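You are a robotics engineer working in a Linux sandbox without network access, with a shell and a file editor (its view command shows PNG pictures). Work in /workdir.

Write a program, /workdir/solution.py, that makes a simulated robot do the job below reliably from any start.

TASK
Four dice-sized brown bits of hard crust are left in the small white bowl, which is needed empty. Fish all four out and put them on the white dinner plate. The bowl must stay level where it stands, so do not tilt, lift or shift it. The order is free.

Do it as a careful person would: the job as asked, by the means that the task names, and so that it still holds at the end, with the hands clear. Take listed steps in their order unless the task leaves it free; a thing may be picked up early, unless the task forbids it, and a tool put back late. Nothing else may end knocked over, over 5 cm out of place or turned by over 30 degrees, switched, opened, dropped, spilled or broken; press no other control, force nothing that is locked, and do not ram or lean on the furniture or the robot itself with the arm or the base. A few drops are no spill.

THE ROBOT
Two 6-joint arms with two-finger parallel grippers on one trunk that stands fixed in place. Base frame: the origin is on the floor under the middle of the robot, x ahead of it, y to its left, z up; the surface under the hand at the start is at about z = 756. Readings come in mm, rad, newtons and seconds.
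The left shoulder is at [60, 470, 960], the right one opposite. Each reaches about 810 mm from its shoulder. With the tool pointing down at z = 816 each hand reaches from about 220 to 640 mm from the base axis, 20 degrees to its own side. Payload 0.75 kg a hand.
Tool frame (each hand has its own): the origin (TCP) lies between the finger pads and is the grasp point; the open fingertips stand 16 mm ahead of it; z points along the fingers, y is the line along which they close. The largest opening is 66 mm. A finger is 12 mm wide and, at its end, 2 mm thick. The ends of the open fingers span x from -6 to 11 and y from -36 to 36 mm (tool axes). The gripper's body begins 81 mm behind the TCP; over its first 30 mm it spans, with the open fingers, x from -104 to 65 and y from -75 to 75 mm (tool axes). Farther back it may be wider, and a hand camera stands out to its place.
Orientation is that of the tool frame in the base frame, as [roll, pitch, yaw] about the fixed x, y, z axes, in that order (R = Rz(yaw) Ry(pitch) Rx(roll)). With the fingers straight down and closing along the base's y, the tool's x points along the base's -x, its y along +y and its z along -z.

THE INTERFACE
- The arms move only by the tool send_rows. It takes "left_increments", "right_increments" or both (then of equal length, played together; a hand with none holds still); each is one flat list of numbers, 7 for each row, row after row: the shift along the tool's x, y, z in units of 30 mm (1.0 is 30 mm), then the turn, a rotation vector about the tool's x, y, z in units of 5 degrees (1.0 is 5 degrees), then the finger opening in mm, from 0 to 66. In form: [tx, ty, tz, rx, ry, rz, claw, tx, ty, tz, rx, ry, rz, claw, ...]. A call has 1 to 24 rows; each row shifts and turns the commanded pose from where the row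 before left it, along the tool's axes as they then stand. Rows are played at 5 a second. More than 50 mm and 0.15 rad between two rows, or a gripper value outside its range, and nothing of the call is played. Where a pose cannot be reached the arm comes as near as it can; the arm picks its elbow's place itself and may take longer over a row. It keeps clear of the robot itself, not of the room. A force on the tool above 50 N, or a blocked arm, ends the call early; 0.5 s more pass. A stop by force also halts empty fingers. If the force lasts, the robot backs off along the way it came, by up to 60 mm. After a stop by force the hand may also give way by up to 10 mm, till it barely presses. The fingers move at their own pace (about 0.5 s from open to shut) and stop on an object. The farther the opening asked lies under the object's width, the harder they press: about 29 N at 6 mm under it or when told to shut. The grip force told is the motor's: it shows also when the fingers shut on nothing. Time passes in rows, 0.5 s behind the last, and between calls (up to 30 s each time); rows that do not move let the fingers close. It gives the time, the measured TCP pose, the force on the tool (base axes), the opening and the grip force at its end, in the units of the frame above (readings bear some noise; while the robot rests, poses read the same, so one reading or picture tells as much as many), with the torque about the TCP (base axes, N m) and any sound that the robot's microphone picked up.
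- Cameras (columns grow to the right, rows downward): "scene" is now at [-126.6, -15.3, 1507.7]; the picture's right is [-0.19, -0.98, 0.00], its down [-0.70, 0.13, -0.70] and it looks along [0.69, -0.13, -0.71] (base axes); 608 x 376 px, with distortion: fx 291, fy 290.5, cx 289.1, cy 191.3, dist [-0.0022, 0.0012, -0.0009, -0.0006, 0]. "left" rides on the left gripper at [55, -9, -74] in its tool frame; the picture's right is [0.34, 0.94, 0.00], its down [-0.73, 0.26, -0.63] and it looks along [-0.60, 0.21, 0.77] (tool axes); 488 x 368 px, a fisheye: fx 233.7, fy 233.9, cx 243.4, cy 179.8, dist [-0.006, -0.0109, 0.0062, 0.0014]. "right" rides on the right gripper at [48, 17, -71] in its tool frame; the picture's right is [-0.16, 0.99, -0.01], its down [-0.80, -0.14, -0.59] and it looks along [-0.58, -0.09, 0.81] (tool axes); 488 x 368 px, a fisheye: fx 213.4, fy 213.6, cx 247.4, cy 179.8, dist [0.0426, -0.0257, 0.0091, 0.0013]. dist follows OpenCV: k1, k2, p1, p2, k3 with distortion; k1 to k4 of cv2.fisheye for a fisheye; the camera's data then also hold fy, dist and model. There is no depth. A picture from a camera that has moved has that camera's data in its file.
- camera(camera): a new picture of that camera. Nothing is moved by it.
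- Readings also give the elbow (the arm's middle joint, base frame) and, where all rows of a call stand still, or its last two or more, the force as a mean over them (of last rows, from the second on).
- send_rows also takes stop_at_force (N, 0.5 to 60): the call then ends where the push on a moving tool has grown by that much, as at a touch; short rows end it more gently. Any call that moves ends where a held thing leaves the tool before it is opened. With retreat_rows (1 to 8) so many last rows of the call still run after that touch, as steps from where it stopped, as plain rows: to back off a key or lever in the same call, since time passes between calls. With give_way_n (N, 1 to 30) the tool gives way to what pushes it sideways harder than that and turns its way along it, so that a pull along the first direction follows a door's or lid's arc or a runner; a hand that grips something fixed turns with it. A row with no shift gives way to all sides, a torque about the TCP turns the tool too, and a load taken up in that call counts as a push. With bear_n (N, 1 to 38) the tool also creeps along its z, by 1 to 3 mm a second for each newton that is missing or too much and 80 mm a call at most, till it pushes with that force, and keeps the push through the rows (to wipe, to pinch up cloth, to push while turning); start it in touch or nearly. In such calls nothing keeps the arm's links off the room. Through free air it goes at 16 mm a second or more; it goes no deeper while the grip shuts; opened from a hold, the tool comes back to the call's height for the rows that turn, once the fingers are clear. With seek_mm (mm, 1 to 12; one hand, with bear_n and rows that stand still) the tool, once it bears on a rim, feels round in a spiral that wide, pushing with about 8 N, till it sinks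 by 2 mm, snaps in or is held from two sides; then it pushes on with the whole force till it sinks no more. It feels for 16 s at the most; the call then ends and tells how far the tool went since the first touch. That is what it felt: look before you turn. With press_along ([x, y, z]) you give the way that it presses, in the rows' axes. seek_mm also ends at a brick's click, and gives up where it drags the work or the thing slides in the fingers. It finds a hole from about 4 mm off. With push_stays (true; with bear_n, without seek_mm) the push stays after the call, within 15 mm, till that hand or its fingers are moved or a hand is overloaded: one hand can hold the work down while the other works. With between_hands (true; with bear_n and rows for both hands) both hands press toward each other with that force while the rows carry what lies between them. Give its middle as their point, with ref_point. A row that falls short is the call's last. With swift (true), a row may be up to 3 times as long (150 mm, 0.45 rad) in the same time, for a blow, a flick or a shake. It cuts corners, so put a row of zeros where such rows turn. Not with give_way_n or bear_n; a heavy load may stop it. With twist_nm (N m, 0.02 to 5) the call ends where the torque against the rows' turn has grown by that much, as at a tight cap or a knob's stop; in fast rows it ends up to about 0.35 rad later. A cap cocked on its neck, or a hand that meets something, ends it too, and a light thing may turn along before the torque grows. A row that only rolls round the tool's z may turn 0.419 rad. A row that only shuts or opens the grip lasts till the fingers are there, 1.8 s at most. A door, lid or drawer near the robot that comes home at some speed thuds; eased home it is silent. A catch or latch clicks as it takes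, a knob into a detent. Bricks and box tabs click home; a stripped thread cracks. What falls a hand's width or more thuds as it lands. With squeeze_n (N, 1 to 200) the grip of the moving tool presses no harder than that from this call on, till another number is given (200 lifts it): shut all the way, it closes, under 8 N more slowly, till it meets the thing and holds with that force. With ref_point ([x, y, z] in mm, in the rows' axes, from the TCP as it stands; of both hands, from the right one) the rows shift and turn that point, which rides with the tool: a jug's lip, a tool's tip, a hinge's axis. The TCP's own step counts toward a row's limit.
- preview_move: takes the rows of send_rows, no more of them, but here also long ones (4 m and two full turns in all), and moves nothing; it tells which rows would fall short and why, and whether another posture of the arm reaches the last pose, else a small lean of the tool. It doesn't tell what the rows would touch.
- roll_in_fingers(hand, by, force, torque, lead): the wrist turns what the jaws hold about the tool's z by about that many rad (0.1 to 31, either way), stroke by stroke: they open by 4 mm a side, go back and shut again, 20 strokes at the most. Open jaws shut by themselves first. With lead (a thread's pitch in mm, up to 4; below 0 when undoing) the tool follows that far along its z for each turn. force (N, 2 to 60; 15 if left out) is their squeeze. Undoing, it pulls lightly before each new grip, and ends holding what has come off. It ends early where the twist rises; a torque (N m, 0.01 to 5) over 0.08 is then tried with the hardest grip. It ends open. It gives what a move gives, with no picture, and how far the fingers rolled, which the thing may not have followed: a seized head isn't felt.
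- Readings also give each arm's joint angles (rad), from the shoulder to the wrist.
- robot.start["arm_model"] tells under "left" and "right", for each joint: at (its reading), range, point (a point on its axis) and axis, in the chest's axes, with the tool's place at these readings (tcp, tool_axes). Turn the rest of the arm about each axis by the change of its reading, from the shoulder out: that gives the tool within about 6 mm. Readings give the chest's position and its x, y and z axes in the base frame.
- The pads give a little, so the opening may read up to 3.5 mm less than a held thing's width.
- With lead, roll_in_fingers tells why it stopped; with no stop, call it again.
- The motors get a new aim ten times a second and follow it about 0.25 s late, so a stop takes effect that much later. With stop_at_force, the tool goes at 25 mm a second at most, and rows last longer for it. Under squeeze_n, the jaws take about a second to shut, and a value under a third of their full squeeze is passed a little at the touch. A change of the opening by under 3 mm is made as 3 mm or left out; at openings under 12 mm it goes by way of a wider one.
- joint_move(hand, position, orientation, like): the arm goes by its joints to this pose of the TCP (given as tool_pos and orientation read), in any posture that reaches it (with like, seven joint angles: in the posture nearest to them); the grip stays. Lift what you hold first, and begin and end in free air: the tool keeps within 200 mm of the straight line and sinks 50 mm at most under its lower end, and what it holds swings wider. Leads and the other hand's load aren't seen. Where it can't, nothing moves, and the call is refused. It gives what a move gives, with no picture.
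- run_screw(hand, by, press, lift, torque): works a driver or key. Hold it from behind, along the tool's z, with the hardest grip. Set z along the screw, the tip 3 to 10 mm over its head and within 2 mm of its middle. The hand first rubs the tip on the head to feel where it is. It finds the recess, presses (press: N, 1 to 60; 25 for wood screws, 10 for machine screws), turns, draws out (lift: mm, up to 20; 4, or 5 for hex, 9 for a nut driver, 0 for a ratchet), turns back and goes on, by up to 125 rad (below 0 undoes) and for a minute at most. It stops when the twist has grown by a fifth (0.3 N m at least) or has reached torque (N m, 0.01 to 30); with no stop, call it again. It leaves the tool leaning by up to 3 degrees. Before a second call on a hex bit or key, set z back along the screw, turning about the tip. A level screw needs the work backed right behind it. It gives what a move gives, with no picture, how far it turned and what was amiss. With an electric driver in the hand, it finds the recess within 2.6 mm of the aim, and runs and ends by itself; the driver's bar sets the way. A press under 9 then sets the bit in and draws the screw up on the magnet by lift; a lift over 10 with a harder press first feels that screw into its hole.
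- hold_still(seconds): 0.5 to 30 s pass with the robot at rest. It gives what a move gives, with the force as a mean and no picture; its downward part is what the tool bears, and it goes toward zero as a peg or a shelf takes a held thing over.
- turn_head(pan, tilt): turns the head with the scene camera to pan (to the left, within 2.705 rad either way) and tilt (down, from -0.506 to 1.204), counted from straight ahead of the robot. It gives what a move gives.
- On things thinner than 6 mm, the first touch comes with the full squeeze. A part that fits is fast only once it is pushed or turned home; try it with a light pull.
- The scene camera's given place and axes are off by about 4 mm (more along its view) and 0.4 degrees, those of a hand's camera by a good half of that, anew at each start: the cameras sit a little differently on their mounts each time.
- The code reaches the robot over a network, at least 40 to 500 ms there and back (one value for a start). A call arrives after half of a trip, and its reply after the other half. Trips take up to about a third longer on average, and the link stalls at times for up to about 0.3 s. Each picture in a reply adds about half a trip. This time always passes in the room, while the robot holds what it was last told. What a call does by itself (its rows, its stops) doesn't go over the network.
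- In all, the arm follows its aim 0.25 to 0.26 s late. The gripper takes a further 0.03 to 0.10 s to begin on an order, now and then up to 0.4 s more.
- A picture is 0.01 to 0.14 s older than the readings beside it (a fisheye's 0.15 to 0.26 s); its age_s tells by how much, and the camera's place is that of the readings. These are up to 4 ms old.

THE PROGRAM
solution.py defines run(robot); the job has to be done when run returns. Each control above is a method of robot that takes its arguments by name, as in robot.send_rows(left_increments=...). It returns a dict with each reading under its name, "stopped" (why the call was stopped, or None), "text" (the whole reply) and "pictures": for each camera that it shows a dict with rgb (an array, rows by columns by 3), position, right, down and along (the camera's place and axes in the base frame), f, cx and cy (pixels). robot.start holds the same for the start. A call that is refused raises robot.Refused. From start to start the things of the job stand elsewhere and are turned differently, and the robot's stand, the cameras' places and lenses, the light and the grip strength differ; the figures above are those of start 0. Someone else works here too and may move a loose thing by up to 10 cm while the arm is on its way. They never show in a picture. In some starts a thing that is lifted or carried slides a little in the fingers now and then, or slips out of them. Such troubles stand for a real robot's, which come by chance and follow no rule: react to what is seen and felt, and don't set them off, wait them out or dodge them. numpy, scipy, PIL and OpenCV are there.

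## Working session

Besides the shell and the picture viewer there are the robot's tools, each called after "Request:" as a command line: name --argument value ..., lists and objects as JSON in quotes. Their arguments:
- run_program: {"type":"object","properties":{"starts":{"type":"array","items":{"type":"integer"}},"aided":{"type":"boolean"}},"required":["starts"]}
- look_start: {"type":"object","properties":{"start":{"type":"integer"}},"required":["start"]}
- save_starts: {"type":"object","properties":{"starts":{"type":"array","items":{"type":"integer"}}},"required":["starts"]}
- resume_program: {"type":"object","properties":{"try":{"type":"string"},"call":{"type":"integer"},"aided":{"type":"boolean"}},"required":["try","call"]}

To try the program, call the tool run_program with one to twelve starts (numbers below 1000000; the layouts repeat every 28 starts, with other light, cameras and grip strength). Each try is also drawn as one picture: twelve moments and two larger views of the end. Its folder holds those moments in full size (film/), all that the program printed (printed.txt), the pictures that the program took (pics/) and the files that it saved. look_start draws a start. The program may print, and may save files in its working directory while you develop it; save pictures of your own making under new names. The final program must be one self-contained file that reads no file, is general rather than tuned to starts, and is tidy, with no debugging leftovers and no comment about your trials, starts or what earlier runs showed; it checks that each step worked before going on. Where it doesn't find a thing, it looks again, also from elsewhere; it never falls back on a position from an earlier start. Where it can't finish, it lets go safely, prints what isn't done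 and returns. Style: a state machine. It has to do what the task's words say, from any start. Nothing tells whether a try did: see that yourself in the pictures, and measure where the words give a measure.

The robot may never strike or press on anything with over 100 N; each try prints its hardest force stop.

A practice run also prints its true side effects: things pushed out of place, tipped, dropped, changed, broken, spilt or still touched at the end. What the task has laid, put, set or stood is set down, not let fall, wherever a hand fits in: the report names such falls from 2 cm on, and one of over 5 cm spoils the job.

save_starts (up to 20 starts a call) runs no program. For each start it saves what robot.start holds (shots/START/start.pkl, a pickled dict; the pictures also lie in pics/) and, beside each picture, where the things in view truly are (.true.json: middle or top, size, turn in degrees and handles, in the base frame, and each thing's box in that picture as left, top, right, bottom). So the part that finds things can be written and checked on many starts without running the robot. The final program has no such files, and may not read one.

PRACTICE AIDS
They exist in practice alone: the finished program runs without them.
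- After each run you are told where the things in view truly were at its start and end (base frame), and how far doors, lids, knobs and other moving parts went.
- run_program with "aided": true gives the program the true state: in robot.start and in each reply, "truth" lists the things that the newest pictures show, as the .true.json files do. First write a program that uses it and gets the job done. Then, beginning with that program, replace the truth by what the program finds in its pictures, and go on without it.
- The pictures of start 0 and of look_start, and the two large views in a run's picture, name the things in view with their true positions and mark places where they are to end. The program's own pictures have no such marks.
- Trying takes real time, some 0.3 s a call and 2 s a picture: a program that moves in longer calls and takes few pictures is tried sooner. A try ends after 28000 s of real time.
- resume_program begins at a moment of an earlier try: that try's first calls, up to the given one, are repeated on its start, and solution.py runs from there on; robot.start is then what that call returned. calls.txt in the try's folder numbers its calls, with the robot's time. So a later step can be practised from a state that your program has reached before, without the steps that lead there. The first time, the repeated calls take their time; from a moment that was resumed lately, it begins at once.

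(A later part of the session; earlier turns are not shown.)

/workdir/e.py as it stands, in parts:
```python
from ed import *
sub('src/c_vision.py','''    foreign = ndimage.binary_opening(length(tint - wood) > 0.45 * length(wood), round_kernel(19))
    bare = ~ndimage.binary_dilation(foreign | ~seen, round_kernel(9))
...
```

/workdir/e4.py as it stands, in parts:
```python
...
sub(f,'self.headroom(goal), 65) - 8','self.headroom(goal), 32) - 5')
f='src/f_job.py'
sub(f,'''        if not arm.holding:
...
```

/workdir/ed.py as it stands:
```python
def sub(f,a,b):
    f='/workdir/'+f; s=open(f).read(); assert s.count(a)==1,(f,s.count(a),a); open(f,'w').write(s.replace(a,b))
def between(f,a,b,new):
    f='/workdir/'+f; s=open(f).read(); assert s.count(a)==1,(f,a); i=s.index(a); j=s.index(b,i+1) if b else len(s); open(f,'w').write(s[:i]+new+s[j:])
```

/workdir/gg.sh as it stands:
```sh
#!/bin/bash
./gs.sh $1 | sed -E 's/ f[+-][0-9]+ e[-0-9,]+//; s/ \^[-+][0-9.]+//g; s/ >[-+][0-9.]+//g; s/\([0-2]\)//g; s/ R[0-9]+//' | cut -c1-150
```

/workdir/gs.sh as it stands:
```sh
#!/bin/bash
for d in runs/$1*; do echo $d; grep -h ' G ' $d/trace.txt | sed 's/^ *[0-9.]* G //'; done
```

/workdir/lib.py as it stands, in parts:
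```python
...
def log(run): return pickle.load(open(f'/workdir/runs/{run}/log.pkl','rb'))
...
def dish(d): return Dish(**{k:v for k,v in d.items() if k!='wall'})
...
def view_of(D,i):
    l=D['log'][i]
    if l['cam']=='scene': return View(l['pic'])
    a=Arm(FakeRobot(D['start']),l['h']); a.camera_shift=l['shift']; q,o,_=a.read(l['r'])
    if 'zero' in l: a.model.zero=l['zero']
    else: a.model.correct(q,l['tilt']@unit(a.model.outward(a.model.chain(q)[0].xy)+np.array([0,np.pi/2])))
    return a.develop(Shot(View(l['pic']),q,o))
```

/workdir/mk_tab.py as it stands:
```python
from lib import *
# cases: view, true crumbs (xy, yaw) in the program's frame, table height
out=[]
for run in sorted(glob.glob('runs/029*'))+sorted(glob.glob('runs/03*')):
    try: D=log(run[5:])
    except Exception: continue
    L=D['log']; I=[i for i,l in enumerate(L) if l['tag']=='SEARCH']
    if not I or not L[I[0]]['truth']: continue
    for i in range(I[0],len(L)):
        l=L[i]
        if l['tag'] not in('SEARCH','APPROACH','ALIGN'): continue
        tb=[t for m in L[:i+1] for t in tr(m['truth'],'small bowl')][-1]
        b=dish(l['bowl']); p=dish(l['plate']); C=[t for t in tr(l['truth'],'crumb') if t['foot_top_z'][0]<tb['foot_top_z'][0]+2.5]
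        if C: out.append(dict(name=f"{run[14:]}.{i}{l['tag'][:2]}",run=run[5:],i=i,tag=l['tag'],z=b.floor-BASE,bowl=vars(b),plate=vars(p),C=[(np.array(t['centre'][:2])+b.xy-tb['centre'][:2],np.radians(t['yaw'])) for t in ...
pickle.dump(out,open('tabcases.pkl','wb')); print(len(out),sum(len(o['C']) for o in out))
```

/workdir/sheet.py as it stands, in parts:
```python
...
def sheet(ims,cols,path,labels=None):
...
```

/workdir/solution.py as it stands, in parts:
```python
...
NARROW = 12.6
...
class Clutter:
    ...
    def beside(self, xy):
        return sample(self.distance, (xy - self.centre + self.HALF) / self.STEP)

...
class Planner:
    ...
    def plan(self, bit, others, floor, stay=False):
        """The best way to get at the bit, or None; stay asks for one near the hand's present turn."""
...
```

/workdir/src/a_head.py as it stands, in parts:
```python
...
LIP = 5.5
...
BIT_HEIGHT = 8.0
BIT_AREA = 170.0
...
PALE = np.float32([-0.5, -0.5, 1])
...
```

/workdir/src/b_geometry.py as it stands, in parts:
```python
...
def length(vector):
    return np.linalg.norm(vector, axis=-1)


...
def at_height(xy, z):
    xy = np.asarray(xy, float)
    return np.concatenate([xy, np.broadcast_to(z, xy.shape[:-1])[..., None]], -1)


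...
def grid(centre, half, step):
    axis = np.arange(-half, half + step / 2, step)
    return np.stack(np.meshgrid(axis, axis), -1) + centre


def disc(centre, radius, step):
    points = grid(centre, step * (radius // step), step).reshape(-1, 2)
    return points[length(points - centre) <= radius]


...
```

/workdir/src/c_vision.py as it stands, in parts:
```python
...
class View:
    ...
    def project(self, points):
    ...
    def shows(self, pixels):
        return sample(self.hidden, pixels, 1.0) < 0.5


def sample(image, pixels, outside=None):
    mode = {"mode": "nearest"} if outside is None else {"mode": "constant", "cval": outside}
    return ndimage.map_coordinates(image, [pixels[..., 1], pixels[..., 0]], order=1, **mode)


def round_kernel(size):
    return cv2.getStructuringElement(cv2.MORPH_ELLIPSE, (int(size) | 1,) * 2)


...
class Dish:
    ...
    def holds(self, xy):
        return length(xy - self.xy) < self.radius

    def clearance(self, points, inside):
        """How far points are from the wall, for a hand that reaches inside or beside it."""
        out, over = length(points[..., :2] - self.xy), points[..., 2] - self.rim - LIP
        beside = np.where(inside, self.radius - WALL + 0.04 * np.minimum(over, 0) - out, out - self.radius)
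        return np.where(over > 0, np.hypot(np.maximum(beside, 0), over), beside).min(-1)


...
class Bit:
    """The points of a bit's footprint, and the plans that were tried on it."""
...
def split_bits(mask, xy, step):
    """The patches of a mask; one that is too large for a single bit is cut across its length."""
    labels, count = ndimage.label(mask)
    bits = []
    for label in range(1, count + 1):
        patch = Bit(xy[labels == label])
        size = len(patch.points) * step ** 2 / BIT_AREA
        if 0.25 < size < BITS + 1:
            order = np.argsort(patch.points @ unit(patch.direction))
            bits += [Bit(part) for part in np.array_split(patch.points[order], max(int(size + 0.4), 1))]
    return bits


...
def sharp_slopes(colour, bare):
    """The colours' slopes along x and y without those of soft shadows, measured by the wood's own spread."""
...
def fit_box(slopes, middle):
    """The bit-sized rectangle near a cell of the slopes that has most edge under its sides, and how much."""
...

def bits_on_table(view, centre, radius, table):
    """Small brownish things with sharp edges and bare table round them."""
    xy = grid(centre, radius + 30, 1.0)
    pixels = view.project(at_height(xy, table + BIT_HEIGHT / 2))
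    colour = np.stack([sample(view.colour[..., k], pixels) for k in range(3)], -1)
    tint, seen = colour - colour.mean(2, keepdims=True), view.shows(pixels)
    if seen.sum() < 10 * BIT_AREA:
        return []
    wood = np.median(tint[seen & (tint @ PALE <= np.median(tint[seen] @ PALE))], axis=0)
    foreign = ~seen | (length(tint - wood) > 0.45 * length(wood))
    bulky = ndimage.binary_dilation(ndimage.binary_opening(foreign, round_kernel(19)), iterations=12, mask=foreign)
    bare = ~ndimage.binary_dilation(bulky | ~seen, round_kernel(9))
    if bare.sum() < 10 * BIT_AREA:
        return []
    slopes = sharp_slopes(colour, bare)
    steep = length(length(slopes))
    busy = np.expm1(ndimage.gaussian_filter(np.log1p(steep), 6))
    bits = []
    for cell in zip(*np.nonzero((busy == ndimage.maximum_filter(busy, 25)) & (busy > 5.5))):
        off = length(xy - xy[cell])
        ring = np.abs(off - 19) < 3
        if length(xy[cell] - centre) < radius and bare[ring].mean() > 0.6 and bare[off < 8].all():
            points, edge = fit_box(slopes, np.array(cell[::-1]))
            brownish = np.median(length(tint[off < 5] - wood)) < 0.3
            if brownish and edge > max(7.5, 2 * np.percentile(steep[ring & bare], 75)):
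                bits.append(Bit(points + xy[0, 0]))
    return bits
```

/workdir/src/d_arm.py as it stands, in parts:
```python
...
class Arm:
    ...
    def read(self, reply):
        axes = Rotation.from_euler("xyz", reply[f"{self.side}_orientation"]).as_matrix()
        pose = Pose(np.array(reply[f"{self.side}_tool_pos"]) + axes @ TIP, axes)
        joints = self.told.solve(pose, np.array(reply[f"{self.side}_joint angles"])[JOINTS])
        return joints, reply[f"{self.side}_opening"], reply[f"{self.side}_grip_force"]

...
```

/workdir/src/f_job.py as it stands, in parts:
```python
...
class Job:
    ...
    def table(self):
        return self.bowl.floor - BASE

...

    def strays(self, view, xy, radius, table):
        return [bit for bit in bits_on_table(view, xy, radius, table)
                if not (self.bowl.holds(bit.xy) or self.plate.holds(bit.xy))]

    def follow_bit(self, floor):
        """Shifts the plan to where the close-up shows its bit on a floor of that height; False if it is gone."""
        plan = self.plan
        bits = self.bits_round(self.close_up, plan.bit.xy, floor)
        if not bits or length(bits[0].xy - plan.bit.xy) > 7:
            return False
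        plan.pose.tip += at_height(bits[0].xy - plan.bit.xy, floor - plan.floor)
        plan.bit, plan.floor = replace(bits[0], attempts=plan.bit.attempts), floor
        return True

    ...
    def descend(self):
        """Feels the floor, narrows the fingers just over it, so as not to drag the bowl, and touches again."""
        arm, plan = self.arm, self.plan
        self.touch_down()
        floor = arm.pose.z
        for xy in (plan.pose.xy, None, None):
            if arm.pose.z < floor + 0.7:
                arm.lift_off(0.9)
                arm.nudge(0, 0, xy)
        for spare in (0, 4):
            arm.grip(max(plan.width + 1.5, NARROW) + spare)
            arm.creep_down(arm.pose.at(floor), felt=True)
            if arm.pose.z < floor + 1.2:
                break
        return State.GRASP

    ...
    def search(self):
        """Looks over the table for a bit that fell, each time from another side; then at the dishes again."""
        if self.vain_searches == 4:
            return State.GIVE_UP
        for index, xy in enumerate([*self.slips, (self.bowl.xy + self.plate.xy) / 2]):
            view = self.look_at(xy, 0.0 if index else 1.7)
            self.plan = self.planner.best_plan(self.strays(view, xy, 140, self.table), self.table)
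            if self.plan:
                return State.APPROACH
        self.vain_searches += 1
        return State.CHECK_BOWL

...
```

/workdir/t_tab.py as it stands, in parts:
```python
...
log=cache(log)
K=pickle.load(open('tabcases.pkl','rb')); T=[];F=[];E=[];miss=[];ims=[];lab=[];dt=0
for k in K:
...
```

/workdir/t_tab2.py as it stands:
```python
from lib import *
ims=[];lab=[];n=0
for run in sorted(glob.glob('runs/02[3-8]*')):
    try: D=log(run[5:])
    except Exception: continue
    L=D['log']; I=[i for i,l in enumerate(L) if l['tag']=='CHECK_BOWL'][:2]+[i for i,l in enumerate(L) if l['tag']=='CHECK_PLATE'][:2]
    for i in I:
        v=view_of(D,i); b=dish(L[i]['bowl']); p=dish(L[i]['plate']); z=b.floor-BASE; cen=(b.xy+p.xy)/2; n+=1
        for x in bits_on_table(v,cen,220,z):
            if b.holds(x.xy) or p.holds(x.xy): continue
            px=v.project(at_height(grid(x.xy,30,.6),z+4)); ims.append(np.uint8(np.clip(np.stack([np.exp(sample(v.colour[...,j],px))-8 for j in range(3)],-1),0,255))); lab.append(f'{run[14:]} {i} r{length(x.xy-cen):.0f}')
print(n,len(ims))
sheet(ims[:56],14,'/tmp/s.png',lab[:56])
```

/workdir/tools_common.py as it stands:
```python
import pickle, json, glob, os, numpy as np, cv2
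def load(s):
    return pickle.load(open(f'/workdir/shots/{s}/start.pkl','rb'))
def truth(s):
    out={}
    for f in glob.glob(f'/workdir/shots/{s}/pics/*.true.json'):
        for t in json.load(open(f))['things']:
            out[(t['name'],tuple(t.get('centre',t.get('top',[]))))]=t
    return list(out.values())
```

```bash
cd /workdir && ./gg.sh 032; for s in 23 24; do echo == $s; awk '/SEARCH/{n++} n>=1' runs/032_start$s/trace.txt | grep -E 'SEARCH|APPROACH|ALIGN|plan|RECOVER|SET_DOWN' | sed -E 's/^ *[0-9.]+ +//; s/ +/ /g; s/\] \[[^]]*\]/]/' | tr '\n' ';' | cut -c1-2600; echo; done; python mk_tab.py; python - <<'E'
from lib import *
ims=[];lab=[]
for r in('032_start23','032_start24'):
    L=log(r)['log']; I=[i for i,l in enumerate(L) if l['tag']=='SEARCH']; J=[i for i,l in enumerate(L) if l['tag']=='APPROACH' and i>I[0]]
    for i in ([I[-1],I[-3],I[-5]] if r[-1]=='3' else [J[3]-1,J[3],J[6]]): ims.append(np.array(L[i]['pic']['rgb'])); lab.append(f"{r[-2:]} {i} {L[i]['tag']}")
sheet(ims,3,'/tmp/s.png',lab)
E
```

```text
runs/032_start23
29s l-3,0 w11/24 c22x12 a-4 r18 $0 o13.9 v-0.1 o10.1 g5 t5 o10.1 g5 =10.1 ok B0
80s l9,0 w12/25 c21x13 a4 r24 $1 o12.8 v-0.1 o10.4 g15 o10.4 g15 =10.4 ok B0
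124s l6,-3 w10/20 c18x12 a-28 r25 $1 o13.0 v-0.1 =6.4 FAIL B1
155s l0,-14 w11/0 c18x12 a-11 r24 $6 z+5.2 F-9 r8 =0.0 raked B0
181s l14,0 w17/30 c18x12 a-86 r38 $4 o17.7 v-0.1 o15.9 g5 o15.9 g4 =15.9 ok B1
231s l0,0 w18/31 c18x12 a62 r6 $5 o20.9 v-0.0 o18.6 g6 o18.6 g6 =18.6 ok B0
296s l0,0 w10/23 c21x13 a-1 r115 $0 o13.0 v-0.1 o11.3 g4 o11.3 g3 =11.3 ok B0
384s l6,0 w17/30 c22x12 a85 r90 $6 =18.3 FAIL B0
runs/032_start24
32s l11,0 w12/25 c22x12 a-5 r36 $1 o14.5 v+0.3 o11.3 g3 o11.3 g2 =11.3 ok B2
79s l3,-3 w17/30 c18x12 a-89 r18 $4 o19.5 v-0.2 o16.4 g3 o15.3 g4 =15.3 ok B2
132s l20,3 w14/27 c19x13 a11 r36 $5 o16.8 v-0.1 o10.3 g10 o10.3 g11 =10.3 ok B2
190s l0,14 w14/0 c20x12 a20 r31 $6 z+5.8 F-6 r9 =0.0 raked B0
217s l0,0 w18/31 c20x12 a84 r11 $5 o18.7 v+0.1 o17.6 g4 o17.6 g4 =17.6 ok B1
286s l26,0 w13/26 c22x12 a-4 r98 $3 o15.5 v+0.2 o10.5 g4 t7 o10.5 g4 =10.5 ok B0
718s l-9,-3 w10/23 c18x12 a-0 r120 $1 o13.2 v-0.3 o10.3 g6 o6.5 g16 =6.5 ok B0
== 23
SEARCH;plan [457.9 180. ] h11 l[0. 0.] o23 a1 room 13.7 head 74 $0.4;APPROACH;plan [457.7 180. ] h21 l[0. 0.] o23 a1 room 11.3 head 71 $0.0;ALIGN;SET_DOWN;SEARCH;SEARCH;plan [439.5 142.8] h9 l[11.5 0. ] o32 a79 room 6.3 head 41 $7.4;APPROACH;plan [436.7 141.6] h-0 l[5.7 0. ] o30 a90 room 5.7 head 37 $5.6;ALIGN;RECOVER;SEARCH;SEARCH;SEARCH;plan [438.1 140.6] h-8 l[ 5.7 -2.9] o31 a88 room 5.4 head 40 $6.3;APPROACH;SEARCH;SEARCH;

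== 24
SEARCH;plan [442.4 145.2] h64 l[25.8 0. ] o25 a6 room 10.3 head 39 $3.1;APPROACH;plan [440.6 145.2] h70 l[25.8 0. ] o26 a10 room 5.6 head 44 $2.9;ALIGN;SET_DOWN;SEARCH;plan [432. 189.2] h168 l[-5.7 -2.9] o24 a2 room 5.5 head 48 $0.7;APPROACH;SEARCH;plan [430.2 189.6] h-14 l[2.9 2.9] o24 a4 room 5.6 head 42 $0.9;APPROACH;SEARCH;plan [433.6 187.4] h-7 l[5.7 2.9] o24 a3 room 6.3 head 43 $0.9;APPROACH;SEARCH;plan [431.2 188.8] h79 l[0. 0.] o27 a89 room 8.9 head 54 $1.4;APPROACH;SEARCH;plan [433. 189.4] h167 l[-8.6 -2.9] o24 a3 room 6.0 head 46 $0.7;APPROACH;plan [434.6 189.4] h172 l[-11.5 0. ] o24 a2 room 6.1 head 45 $7.4;plan [434.6 189.4] h-103 l[-2.9 0. ] o28 a87 room 8.7 head 43 $2.0;APPROACH;SEARCH;SEARCH;plan [430. 188.6] h81 l[0. 0.] o27 a89 room 7.1 head 56 $1.4;APPROACH;SEARCH;plan [430.8 189.4] h-101 l[-2.9 0. ] o27 a89 room 6.0 head 45 $1.8;APPROACH;SEARCH;SEARCH;plan [431.6 189. ] h-7 l[5.7 2.9] o24 a3 room 6.6 head 45 $1.0;APPROACH;SEARCH;plan [432.4 189.8] h-10 l[5.7 0. ] o23 a0 room 5.7 head 43 $0.6;APPROACH;SEARCH;plan [431. 189.8] h77 l[0. 0.] o28 a87 room 11.3 head 53 $1.4;APPROACH;SEARCH;plan [431. 189.4] h175 l[-11.5 -2.9] o24 a5 room 6.0 head 47 $0.9;APPROACH;plan [434.8 190.4] h170 l[-8.6 0. ] o23 a0 room 5.6 head 47 $7.3;plan [434.8 190.4] h-105 l[-2.9 0. ] o28 a85 room 10.7 head 42 $2.0;APPROACH;SEARCH;SEARCH;plan [431. 189.8] h79 l[0. 0.] o27 a89 room 10.0 head 55 $1.4;APPROACH;SEARCH;plan [431. 190.4] h167 l[-8.6 -2.9] o24 a3 room 5.6 head 48 $0.8;APPROACH;SEARCH;plan [430. 189.4] h-4 l[5.7 2.9] o25 a6 room 5.8 head 45 $1.0;APPROACH;SEARCH;plan [431.2 188.8] h83 l[0. 0.] o28 a87 room 7.3 head 58 $1.5;APPROACH;SEARCH;plan [432. 189.4] h170 l[-14.3 0. ] o23 a0 room 5.6 head 43 $0.9;APPROACH;plan [432.2 190.6] h170 l[-8.6 -2.9] o23 a0 room 6.3 head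 51 $0.6;ALIGN;SET_DOWN;

153 226
```

View /tmp/s.png

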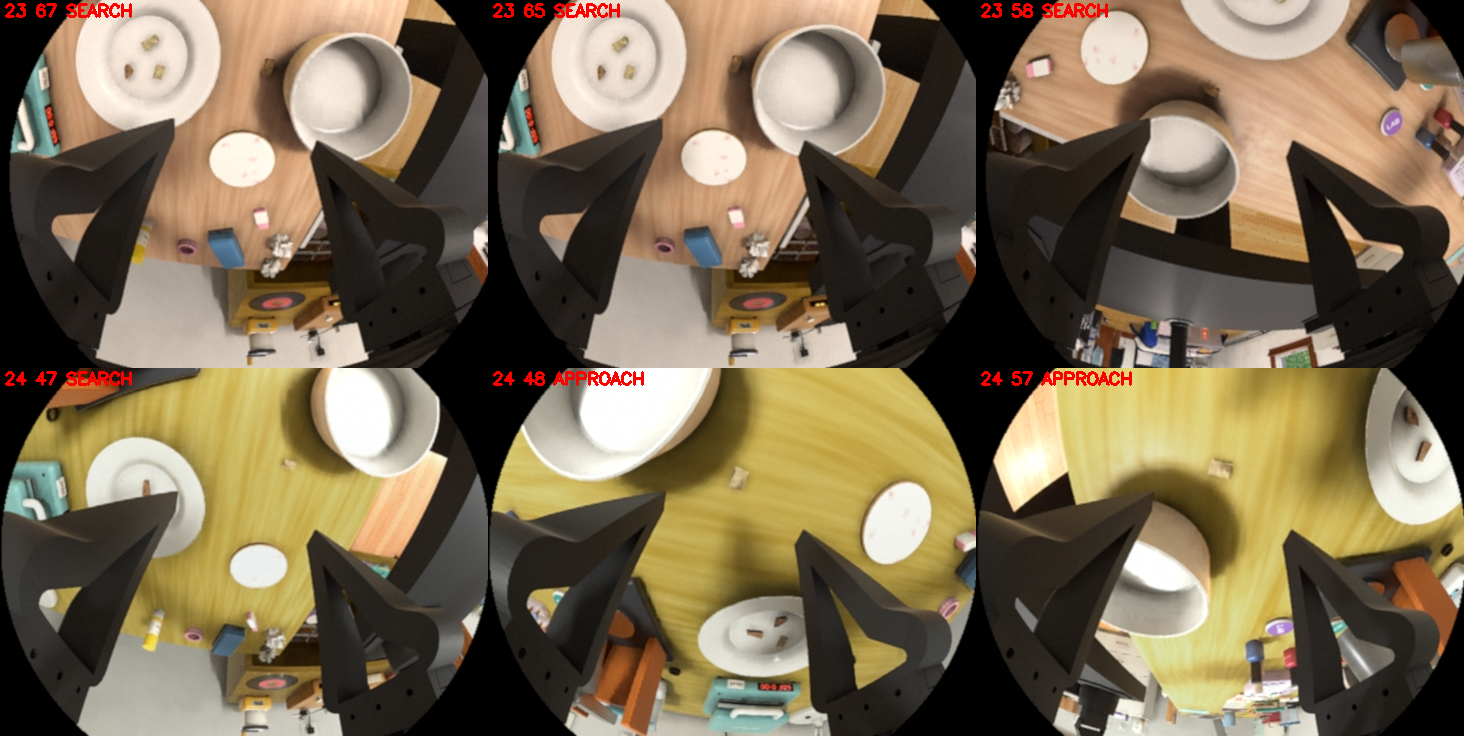

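```bash
cd /workdir && cat > t_tab5.py <<'E'
from lib import *
import lib,re
from functools import cache
log=cache(log)
src=open('src/c_vision.py').read(); src=src[src.index('def bits_on_table('):]
exec(src.replace("    bits = []\n","    bits = []; view.dbg=locals()\n"))
K=pickle.load(open('tabcases.pkl','rb')); n=0
for k in K:
    if not k['run'].startswith('032'): continue
    v=view_of(log(k['run']),k['i']); C=np.array([c for c,_ in k['C']]); far=v.position[2]-k['z']>230
    cen,rad=(C.mean(0),140) if far else (C[np.argmin(length(C-v.position[:2]))],50)
    bits=bits_on_table(v,cen,rad,k['z']); d=v.dbg
    for c in C:
        if length(c-cen)>rad-10 or not v.shows(v.project(at_height(disc(c,10,2.),k['z']))).all() or any(length(x.xy-c)<11 for x in bits): continue
        cell=np.unravel_index(np.argmax(d['busy']*(length(d['xy']-c)<9)),d['busy'].shape); off=length(d['xy']-d['xy'][cell]); ring=abs(off-19)<3; n+=1
        if n<14 or n%3==0: print(k['name'],'busy %.1f max %.1f ring %.2f core %.2f tint %.2f/%.2f edge %.1f ringsteep %.1f'%(d['busy'][cell],ndimage.maximum_filter(d['busy'],25)[cell],d['bare'][ring].mean(),d['bare'][off<8].mean(),np.median(length(d['tint'][off<5]-d['wood'])),length(d['wood']),fit_box(d['slopes'],np.array(cell[::-1]))[1],np.percentile(d['steep'][ring&d['bare']],75)))
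E
python t_tab5.py
```

```text
23.34SE busy 13.9 max 13.9 ring 0.99 core 1.00 tint 0.13/0.36 edge 17.9 ringsteep 12.4
23.40SE busy 16.1 max 16.1 ring 1.00 core 1.00 tint 0.11/0.37 edge 19.3 ringsteep 14.1
23.41SE busy 13.2 max 14.9 ring 1.00 core 1.00 tint 0.04/0.37 edge 15.5 ringsteep 15.1
23.42SE busy 13.8 max 13.8 ring 1.00 core 1.00 tint 0.16/0.37 edge 17.8 ringsteep 9.0
23.45SE busy 13.8 max 14.8 ring 1.00 core 1.00 tint 0.16/0.35 edge 18.2 ringsteep 12.3
23.48AL busy 2.9 max 3.4 ring 0.28 core 0.90 tint 0.03/0.37 edge 4.5 ringsteep 3.2
23.51SE busy 13.3 max 13.3 ring 0.92 core 1.00 tint 0.13/0.36 edge 15.3 ringsteep 11.0
23.52SE busy 13.7 max 14.3 ring 0.93 core 1.00 tint 0.05/0.37 edge 14.9 ringsteep 12.3
23.53SE busy 14.0 max 14.8 ring 1.00 core 1.00 tint 0.14/0.36 edge 17.4 ringsteep 14.5
23.56SE busy 16.5 max 16.5 ring 1.00 core 1.00 tint 0.15/0.35 edge 21.4 ringsteep 13.7
23.57SE busy 13.3 max 13.3 ring 1.00 core 1.00 tint 0.18/0.34 edge 18.5 ringsteep 10.2
23.58SE busy 15.3 max 15.3 ring 1.00 core 1.00 tint 0.15/0.35 edge 19.4 ringsteep 11.7
23.62AP busy 5.3 max 5.3 ring 0.67 core 1.00 tint 0.11/0.38 edge 8.0 ringsteep 2.8
23.66SE busy 13.0 max 13.1 ring 0.99 core 1.00 tint 0.10/0.37 edge 13.9 ringsteep 11.6
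24.42AP busy 9.9 max 9.9 ring 1.00 core 1.00 tint 0.43/0.73 edge 16.3 ringsteep 3.2
24.48AP busy 10.8 max 10.8 ring 1.00 core 1.00 tint 0.42/0.72 edge 17.5 ringsteep 3.1
24.57AP busy 10.0 max 10.0 ring 0.97 core 1.00 tint 0.34/0.69 edge 14.1 ringsteep 3.4
24.62SE busy 11.9 max 11.9 ring 1.00 core 1.00 tint 0.33/0.65 edge 17.1 ringsteep 3.7
24.70AP busy 9.9 max 9.9 ring 1.00 core 1.00 tint 0.36/0.69 edge 14.8 ringsteep 3.1
24.75SE busy 10.6 max 10.6 ring 1.00 core 1.00 tint 0.34/0.64 edge 14.3 ringsteep 3.6
24.84AP busy 10.7 max 10.7 ring 1.00 core 1.00 tint 0.42/0.72 edge 18.1 ringsteep 3.1
24.94AP busy 9.8 max 9.8 ring 0.89 core 1.00 tint 0.35/0.69 edge 14.3 ringsteep 3.4
24.99SE busy 10.5 max 10.5 ring 1.00 core 1.00 tint 0.34/0.65 edge 15.4 ringsteep 3.6
24.107AP busy 10.8 max 10.8 ring 1.00 core 1.00 tint 0.30/0.64 edge 16.6 ringsteep 3.4
24.120AL busy 3.2 max 3.7 ring 0.57 core 0.83 tint 0.25/0.76 edge 4.7 ringsteep 5.8
```

```bash
cd /workdir && cat > e.py <<'E'
from ed import *
sub('src/c_vision.py','''    def clearance(self, points, inside):''','''    def hides(self, xy, eye):
        """Whether the dish stands between an eye and these places on the table."""
        parts = np.linspace(0, (self.rim + LIP - self.floor) / (eye[2] - self.floor), 6)
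        return np.any([self.holds(xy + part * (eye[:2] - xy)) for part in parts], axis=0)

    def clearance(self, points, inside):''')
between('src/c_vision.py','def bits_on_table(',None,'''def bits_on_table(view, centre, radius, table, dishes):
    """Small brownish things with sharp edges and bare table round them."""
    xy = grid(centre, radius + 30, 1.0)
    pixels = view.project(at_height(xy, table + BIT_HEIGHT / 2))
    seen = view.shows(pixels) & ~np.any([dish.hides(xy, view.position) for dish in dishes], axis=0)
    if seen.sum() < 10 * BIT_AREA:
        return []
    colour = np.stack([sample(view.colour[..., k], pixels) for k in range(3)], -1)
    tint = colour - colour.mean(2, keepdims=True)
    wood = np.median(tint[seen & (tint @ PALE <= np.median(tint[seen] @ PALE))], axis=0)
    foreign = ~seen | (length(tint - wood) > 0.45 * length(wood))
    bulky = ndimage.binary_dilation(ndimage.binary_opening(foreign, round_kernel(19)), iterations=12, mask=foreign)
    bare = ~ndimage.binary_dilation(bulky | ~seen, round_kernel(9))
    if bare.sum() < 10 * BIT_AREA:
        return []
    slopes = sharp_slopes(colour, bare)
    steep = length(length(slopes))
    busy = np.expm1(ndimage.gaussian_filter(np.log1p(steep), 6))
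    bits = []
    for cell in zip(*np.nonzero((busy == ndimage.maximum_filter(busy, 19)) & (busy > 4.5))):
        off = length(xy - xy[cell])
        core, ring = off < 7, np.abs(off - 19) < 3
        if length(xy[cell] - centre) < radius and bare[core].all() and bare[ring].mean() > 0.5:
            points, edge = fit_box(slopes, np.array(cell[::-1]))
            brownish = np.median(length(tint[core] - wood)) < max(0.3, 0.75 * length(wood))
            if brownish and edge > max(7, 2.6 * np.median(steep[ring & bare])):
                bits.append(Bit(points + xy[0, 0]))
    return bits
''')
between('src/f_job.py','    def strays(','    def follow_bit','''    def strays(self, view, xy, radius, table):
        return bits_on_table(view, xy, radius, table, [self.bowl, self.plate])

''')
sub('t_tab.py',"rad,k['z'])","rad,k['z'],[b,p])")
sub('t_tab2.py',"220,z)","190,z,[b,p])")
E
python e.py; python t_tab.py | head -3; python t_tab2.py
```

```text
189 2 ['22.25SE', '25.27SE', '26.56SE', '23.48AL', '23.62AP', '24.120AL'] 1.56500244140625
[[ 2.74  3.79  4.62 10.14]
 [ 4.    8.   14.   80.  ]]
98 23
```

View /tmp/s.png

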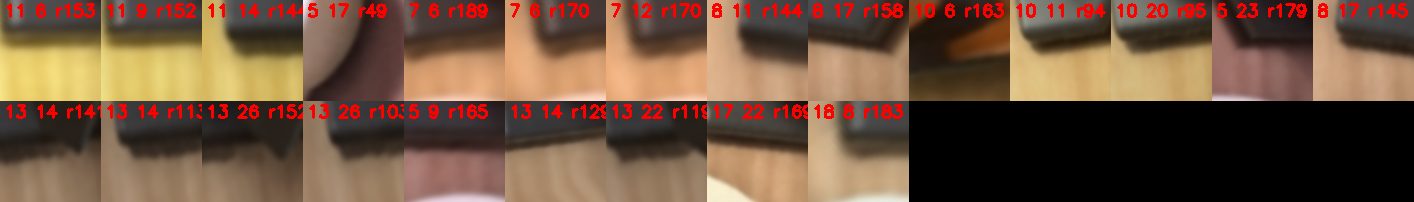

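```bash
cd /workdir && cat > e.py <<'E'
from ed import *
between('src/f_job.py','    def strays(','    def follow_bit','''    def strays(self, view, xy, radius, table):
        bits = bits_on_table(view, xy, radius, table, [self.bowl, self.plate])
        return [bit for bit in bits if self.planner.clutter.beside(bit.points).mean() > 12]

''')
sub('src/f_job.py','self.vain_searches == 4','self.vain_searches == 6')
sub('src/f_job.py','max(plan.width + 1.5, NARROW) + spare','max(1.15 * plan.width, NARROW) + spare')
E
python e.py; cat src/*.py dev.py > solution.py; python -c "import solution"
```

```text
(no output)
```

Request:
run_program --starts '[1,28,30,31,32]' --aided true

```text
start 1: the program ran to its end; ended at 350 s after 345 calls; force stops 0; side effects: crust crumb was pushed out of place; picture: runs/033_start1/film.png
truly, at the start (base frame, mm): dinner plate middle [542.0, 774.0, 770.0], turned -150.0 degrees; crumb of crust middle [403.0, 622.0, 766.0], turned 53.0 degrees; crumb of crust middle [405.0, 571.0, 766.0], turned -85.0 degrees; crumb of crust middle [368.0, 587.0, 766.0], turned 103.0 degrees; small bowl middle [404.0, 589.0, 787.0], turned 145.0 degrees; blank coaster middle [364.0, 770.0, 761.0], turned 145.0 degrees
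truly, at the end (base frame, mm): crumb of crust middle [553.0, 802.0, 768.0], turned -166.0 degrees; dinner plate middle [545.0, 775.0, 770.0], turned -150.0 degrees; crumb of crust middle [541.0, 747.0, 768.0], turned 57.0 degrees; crumb of crust middle [520.0, 786.0, 768.0], turned -81.0 degrees; small bowl middle [400.0, 591.0, 787.0], turned 147.0 degrees; crumb of crust middle [576.0, 768.0, 768.0], turned 53.0 degrees; badge press lever middle [693.0, 653.0, 875.0], turned to -0.0 degrees (shut 0.0, open 21.0); heat press start button middle [657.0, 886.0, 775.0], slid to -0.0 (shut 0.0, open 2.0); blank coaster middle [364.0, 770.0, 761.0], turned 145.0 degrees; gold bangle middle [488.0, 968.0, 763.0], turned -47.0 degrees; badge press middle [725.0, 683.0, 828.0], turned -47.0 degrees; glue stick cap middle [361.0, 986.0, 835.0], turned -47.0 degrees; heat press platen middle [703.0, 990.0, 817.0], turned to -0.0 degrees (shut 0.0, open 80.0); glue stick middle [361.0, 986.0, 796.0], turned -47.0 degrees; heat press middle [702.0, 988.0, 788.0], turned -47.0 degrees; eraser middle [259.0, 832.0, 764.0], turned -64.0 degrees
truly, parts that move: badge press lever turns from 0 (shut) to 21 (open) degrees: -0 at the start, -0 to -0 on the way, -0 at the end; desk top drawer slides from 0 (shut) to 447 (open) mm: 46.2 at the start, 46.2 to 46.2 on the way, 46.2 at the end; heat press start button slides from 0 (shut) to 2 (open) mm: -0 at the start, -0 to -0 on the way, -0 at the end; heat press platen turns from 0 (shut) to 80 (open) degrees: -0 at the start, -0 to -0 on the way, -0 at the end; jewelry cleaner lid turns from 0 (shut) to 105 (open) degrees: -0 at the start, -0 to -0 on the way, -0 at the end
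LOCA1 APPR8 GRAS5 SET_4 RAKE2 bowl 4

start 28: the program ran to its end; ended at 281 s after 241 calls; force stops 0; side effects: none; picture: runs/033_start28/film.png
truly, at the start (base frame, mm): crumb of crust middle [342.0, -6.0, 764.0], turned -128.0 degrees; dinner plate middle [557.0, 164.0, 768.0], turned 92.0 degrees; crumb of crust middle [345.0, 18.0, 765.0], turned 178.0 degrees; crumb of crust middle [301.0, -8.0, 764.0], turned -178.0 degrees; crumb of crust middle [305.0, 31.0, 764.0], turned -99.0 degrees; small bowl middle [323.0, 13.0, 787.0], turned 81.0 degrees; nail polish cap middle [476.0, -203.0, 813.0], turned -133.0 degrees; badge press lever middle [571.0, -17.0, 873.0], turned to -0.0 degrees (shut 0.0, open 21.0); nail polish bottle middle [476.0, -203.0, 779.0], turned -133.0 degrees; badge blank middle [520.0, -137.0, 761.0], turned -16.0 degrees; blank coaster middle [413.0, 299.0, 759.0], turned 113.0 degrees; gel polish cap middle [585.0, -186.0, 813.0], turned -80.0 degrees; gel polish bottle middle [585.0, -186.0, 779.0], turned -80.0 degrees; badge blank middle [597.0, -117.0, 761.0], turned -106.0 degrees; badge press middle [614.0, -17.0, 826.0], turned -90.0 degrees; top coat cap middle [586.0, -264.0, 813.0], turned -53.0 degrees
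truly, at the end (base frame, mm): crumb of crust middle [548.0, 190.0, 766.0], turned -98.0 degrees; dinner plate middle [556.0, 164.0, 768.0], turned 92.0 degrees; crumb of crust middle [579.0, 161.0, 766.0], turned -154.0 degrees; crumb of crust middle [534.0, 159.0, 766.0], turned -127.0 degrees; crumb of crust middle [565.0, 137.0, 766.0], turned -39.0 degrees; small bowl middle [323.0, 14.0, 787.0], turned 82.0 degrees; badge press lever middle [571.0, -17.0, 873.0], turned to -0.0 degrees (shut 0.0, open 21.0); heat press start button middle [702.0, 179.0, 773.0], slid to -0.0 (shut 0.0, open 2.0); badge press middle [614.0, -17.0, 826.0], turned -90.0 degrees; blank coaster middle [413.0, 299.0, 759.0], turned 113.0 degrees; gold bangle middle [633.0, 353.0, 761.0], turned -90.0 degrees; heat press platen middle [806.0, 224.0, 815.0], turned to -0.0 degrees (shut 0.0, open 80.0); silver ring middle [730.0, 32.0, 760.0], turned -92.0 degrees; glue stick cap middle [552.0, 453.0, 833.0], turned -90.0 degrees; heat press middle [804.0, 224.0, 786.0], turned -90.0 degrees; glue stick middle [552.0, 453.0, 794.0], turned -90.0 degrees
truly, parts that move: badge press lever turns from 0 (shut) to 21 (open) degrees: -0 at the start, -0 to -0 on the way, -0 at the end; label maker delete button slides from 0 (shut) to 2 (open) mm: -0 at the start, -0 to -0 on the way, -0 at the end; heat press platen turns from 0 (shut) to 80 (open) degrees: -0 at the start, -0 to -0 on the way, -0 at the end; heat press start button slides from 0 (shut) to 2 (open) mm: -0 at the start, -0 to -0 on the way, -0 at the end; label maker a key slides from 0 (shut) to 2 (open) mm: -0 at the start, -0 to -0 on the way, -0 at the end; jewelry cleaner lid turns from 0 (shut) to 105 (open) degrees: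 -0 at the start, -0 to -0 on the way, -0 at the end
LOCA1 APPR4 GRAS4 SET_4 bowl 1

start 30: the program ran to its end; ended at 488 s after 431 calls; force stops 0; side effects: none; picture: runs/033_start30/film.png
truly, at the start (base frame, mm): crumb of crust middle [323.0, -163.0, 771.0], turned -130.0 degrees; dinner plate middle [482.0, -306.0, 775.0], turned 41.0 degrees; crumb of crust middle [341.0, -118.0, 771.0], turned -13.0 degrees; crumb of crust middle [288.0, -136.0, 770.0], turned -80.0 degrees; crumb of crust middle [315.0, -94.0, 771.0], turned 114.0 degrees; small bowl middle [320.0, -124.0, 791.0], turned 70.0 degrees; badge press lever middle [373.0, -442.0, 880.0], turned to -0.0 degrees (shut 0.0, open 21.0); badge press middle [402.0, -473.0, 833.0], turned -137.0 degrees; silver ring middle [509.0, -531.0, 766.0], turned -137.0 degrees; jewelry cleaner lid middle [542.0, -657.0, 857.0], turned to -0.0 degrees (shut 0.0, open 105.0); heat press start button middle [605.0, -407.0, 780.0], slid to -0.0 (shut 0.0, open 2.0); jewelry cleaner start button middle [467.0, -625.0, 804.0], slid to -0.0 (shut 0.0, open 2.0); blank coaster middle [467.0, -59.0, 766.0], turned 37.0 degrees; heat press platen middle [709.0, -453.0, 821.0], turned to -0.0 degrees (shut 0.0, open 80.0); jewelry cleaner middle [536.0, -649.0, 808.0], turned -142.0 degrees; badge blank middle [355.0, -570.0, 767.0], turned -162.0 degrees
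truly, at the end (base frame, mm): crumb of crust middle [463.0, -312.0, 773.0], turned -35.0 degrees; dinner plate middle [485.0, -306.0, 775.0], turned 41.0 degrees; crumb of crust middle [483.0, -281.0, 773.0], turned -34.0 degrees; crumb of crust middle [510.0, -307.0, 773.0], turned -90.0 degrees; crumb of crust middle [484.0, -330.0, 771.0], turned -159.0 degrees; small bowl middle [314.0, -127.0, 791.0], turned 70.0 degrees; badge press lever middle [373.0, -442.0, 880.0], turned to -0.0 degrees (shut 0.0, open 21.0); heat press start button middle [605.0, -407.0, 780.0], slid to -0.0 (shut 0.0, open 2.0); badge press middle [402.0, -473.0, 833.0], turned -137.0 degrees; gold bangle middle [688.0, -238.0, 767.0], turned -137.0 degrees; blank coaster middle [467.0, -59.0, 766.0], turned 37.0 degrees; heat press platen middle [709.0, -453.0, 821.0], turned to -0.0 degrees (shut 0.0, open 80.0); glue stick cap middle [707.0, -111.0, 839.0], turned -137.0 degrees; heat press middle [708.0, -452.0, 793.0], turned -137.0 degrees; glue stick middle [707.0, -111.0, 800.0], turned -137.0 degrees; eraser middle [547.0, -27.0, 768.0], turned -73.0 degrees
truly, parts that move: badge press lever turns from 0 (shut) to 21 (open) degrees: -0 at the start, -0 to -0 on the way, -0 at the end; jewelry cleaner lid turns from 0 (shut) to 105 (open) degrees: -0 at the start, -0 to -0 on the way, -0 at the end; heat press start button slides from 0 (shut) to 2 (open) mm: -0 at the start, -0 to -0 on the way, -0 at the end; jewelry cleaner start button slides from 0 (shut) to 2 (open) mm: -0 at the start, -0 to -0 on the way, -0 at the end; heat press platen turns from 0 (shut) to 80 (open) degrees: -0 at the start, -0 to -0 on the way, -0 at the end; record player record player speed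 dial turns from 0 (shut) to 120 (open) degrees: 0 at the start, 0 to 0 on the way, 0 at the end; music keyboard top c key slides from 0 (shut) to 6 (open) mm: -0 at the start, -0 to -0 on the way, -0 at the end; music keyboard high b key slides from 0 (shut) to 6 (open) mm: -0 at the start, -0 to -0 on the way, -0 at the end
CARRY was interrupted: stopped in row 6 (right hand): the held thing left the tool; the commanded pose is now the measured one
LOCA1 APPR11 GRAS6 SET_4 RAKE4 bowl 7

start 31: the program ran to its end; ended at 431 s after 289 calls; force stops 0; side effects: none; picture: runs/033_start31/film.png
truly, at the start (base frame, mm): crumb of crust middle [377.0, -726.0, 770.0], turned 143.0 degrees; dinner plate middle [502.0, -943.0, 774.0], turned 93.0 degrees; crumb of crust middle [438.0, -717.0, 771.0], turned -24.0 degrees; small bowl middle [397.0, -708.0, 792.0], turned 28.0 degrees
truly, at the end (base frame, mm): crumb of crust middle [501.0, -944.0, 772.0], turned -110.0 degrees; dinner plate middle [503.0, -939.0, 774.0], turned 94.0 degrees; crumb of crust middle [541.0, -954.0, 772.0], turned -177.0 degrees; crumb of crust middle [521.0, -919.0, 772.0], turned -22.0 degrees; crumb of crust middle [497.0, -911.0, 772.0], turned 169.0 degrees; small bowl middle [393.0, -701.0, 792.0], turned 27.0 degrees; badge press lever middle [314.0, -982.0, 879.0], turned to -0.0 degrees (shut 0.0, open 21.0); blank coaster middle [563.0, -770.0, 765.0], turned 15.0 degrees; badge press middle [318.0, -1025.0, 832.0], turned -174.0 degrees; heat press start button middle [522.0, -1091.0, 779.0], slid to -0.0 (shut 0.0, open 2.0); gold bangle middle [688.0, -1003.0, 766.0], turned -174.0 degrees; glue stick cap middle [779.0, -912.0, 839.0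], turned -174.0 degrees; eraser middle [709.0, -751.0, 773.0], turned -162.0 degrees; heat press platen middle [579.0, -1190.0, 821.0], turned to -0.0 degrees (shut 0.0, open 80.0); badge blank middle [195.0, -950.0, 767.0], turned -131.0 degrees; glue stick middle [779.0, -912.0, 800.0], turned -174.0 degrees
truly, parts that move: badge press lever turns from 0 (shut) to 21 (open) degrees: -0 at the start, -0 to -0 on the way, -0 at the end; desk top drawer slides from 0 (shut) to 447 (open) mm: 0 at the start, 0 to 0 on the way, 0 at the end; heat press start button slides from 0 (shut) to 2 (open) mm: -0 at the start, -0 to -0 on the way, -0 at the end; heat press platen turns from 0 (shut) to 80 (open) degrees: -0 at the start, -0 to -0 on the way, -0 at the end
LOCA1 APPR5 GRAS4 SET_4 RAKE1 bowl 8

start 32: the program ran to its end; ended at 533 s after 489 calls; force stops 0; side effects: none; picture: runs/033_start32/film.png
truly, at the start (base frame, mm): crumb of crust middle [377.0, -109.0, 767.0], turned -56.0 degrees; dinner plate middle [583.0, -266.0, 771.0], turned -43.0 degrees; crumb of crust middle [396.0, -70.0, 767.0], turned 173.0 degrees; crumb of crust middle [336.0, -74.0, 767.0], turned -108.0 degrees; crumb of crust middle [373.0, -46.0, 767.0], turned -120.0 degrees; small bowl middle [370.0, -83.0, 791.0], turned 45.0 degrees; badge press lever middle [469.0, -395.0, 876.0], turned to -0.0 degrees (shut 0.0, open 21.0); badge blank middle [349.0, -433.0, 763.0], turned -90.0 degrees; badge press middle [503.0, -422.0, 829.0], turned -129.0 degrees; nail polish cap middle [316.0, -502.0, 815.0], turned -129.0 degrees; gel polish cap middle [352.0, -545.0, 815.0], turned -129.0 degrees; nail polish bottle middle [316.0, -502.0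, 782.0], turned -129.0 degrees; badge blank middle [426.0, -489.0, 763.0], turned -145.0 degrees; eraser middle [536.0, 83.0, 764.0], turned -77.0 degrees; top coat cap middle [297.0, -565.0, 815.0], turned -129.0 degrees; gel polish bottle middle [352.0, -545.0, 782.0], turned -129.0 degrees
truly, at the end (base frame, mm): crumb of crust middle [597.0, -240.0, 769.0], turned -94.0 degrees; dinner plate middle [587.0, -267.0, 771.0], turned -43.0 degrees; crumb of crust middle [561.0, -246.0, 769.0], turned 150.0 degrees; crumb of crust middle [607.0, -274.0, 769.0], turned -162.0 degrees; crumb of crust middle [570.0, -286.0, 769.0], turned -53.0 degrees; small bowl middle [370.0, -87.0, 791.0], turned 42.0 degrees; badge press lever middle [469.0, -395.0, 876.0], turned to -0.0 degrees (shut 0.0, open 21.0); heat press start button middle [694.0, -326.0, 776.0], slid to -0.0 (shut 0.0, open 2.0); badge press middle [503.0, -422.0, 829.0], turned -129.0 degrees; heat press platen middle [804.0, -357.0, 818.0], turned to -0.0 degrees (shut 0.0, open 80.0); silver ring middle [617.0, -464.0, 763.0], turned -129.0 degrees; gold bangle middle [751.0, -147.0, 763.0], turned -129.0 degrees; blank coaster middle [570.0, -59.0, 762.0], turned 39.0 degrees; heat press middle [802.0, -356.0, 789.0], turned -129.0 degrees; glue stick cap middle [752.0, -19.0, 835.0], turned -129.0 degrees; jewelry cleaner start button middle [589.0, -563.0, 800.0], slid to -0.0 (shut 0.0, open 2.0)
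truly, parts that move: badge press lever turns from 0 (shut) to 21 (open) degrees: -0 at the start, -0 to -0 on the way, -0 at the end; music keyboard top c key slides from 0 (shut) to 6 (open) mm: -0 at the start, -0 to -0 on the way, -0 at the end; record player platter turns from 0 (shut) to 360 (open) degrees: 0 at the start, 0 to 0 on the way, 0 at the end; music keyboard high b key slides from 0 (shut) to 6 (open) mm: -0 at the start, -0 to -0 on the way, -0 at the end; record player record player speed dial turns from 0 (shut) to 120 (open) degrees: 0 at the start, 0 to 0 on the way, 0 at the end; record player tone arm turns from 0 (shut) to 40 (open) degrees: 0 at the start, 0 to 0 on the way, 0 at the end; desk top drawer slides from 0 (shut) to 447 (open) mm: 0 at the start, 0 to 0 on the way, 0 at the end; heat press platen turns from 0 (shut) to 80 (open) degrees: -0 at the start, -0 to -0 on the way, -0 at the end
LIFT was interrupted: stopped in row 1 (right hand): the held thing left the tool; the commanded pose is now the measured one
LIFT was interrupted: stopped in row 1 (right hand): the held thing left the tool; the commanded pose is now the measured one
LIFT was interrupted: stopped in row 1 (right hand): the held thing left the tool; the commanded pose is now the measured one
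LOCA1 APPR12 GRAS7 SET_4 RAKE5 bowl 4
```

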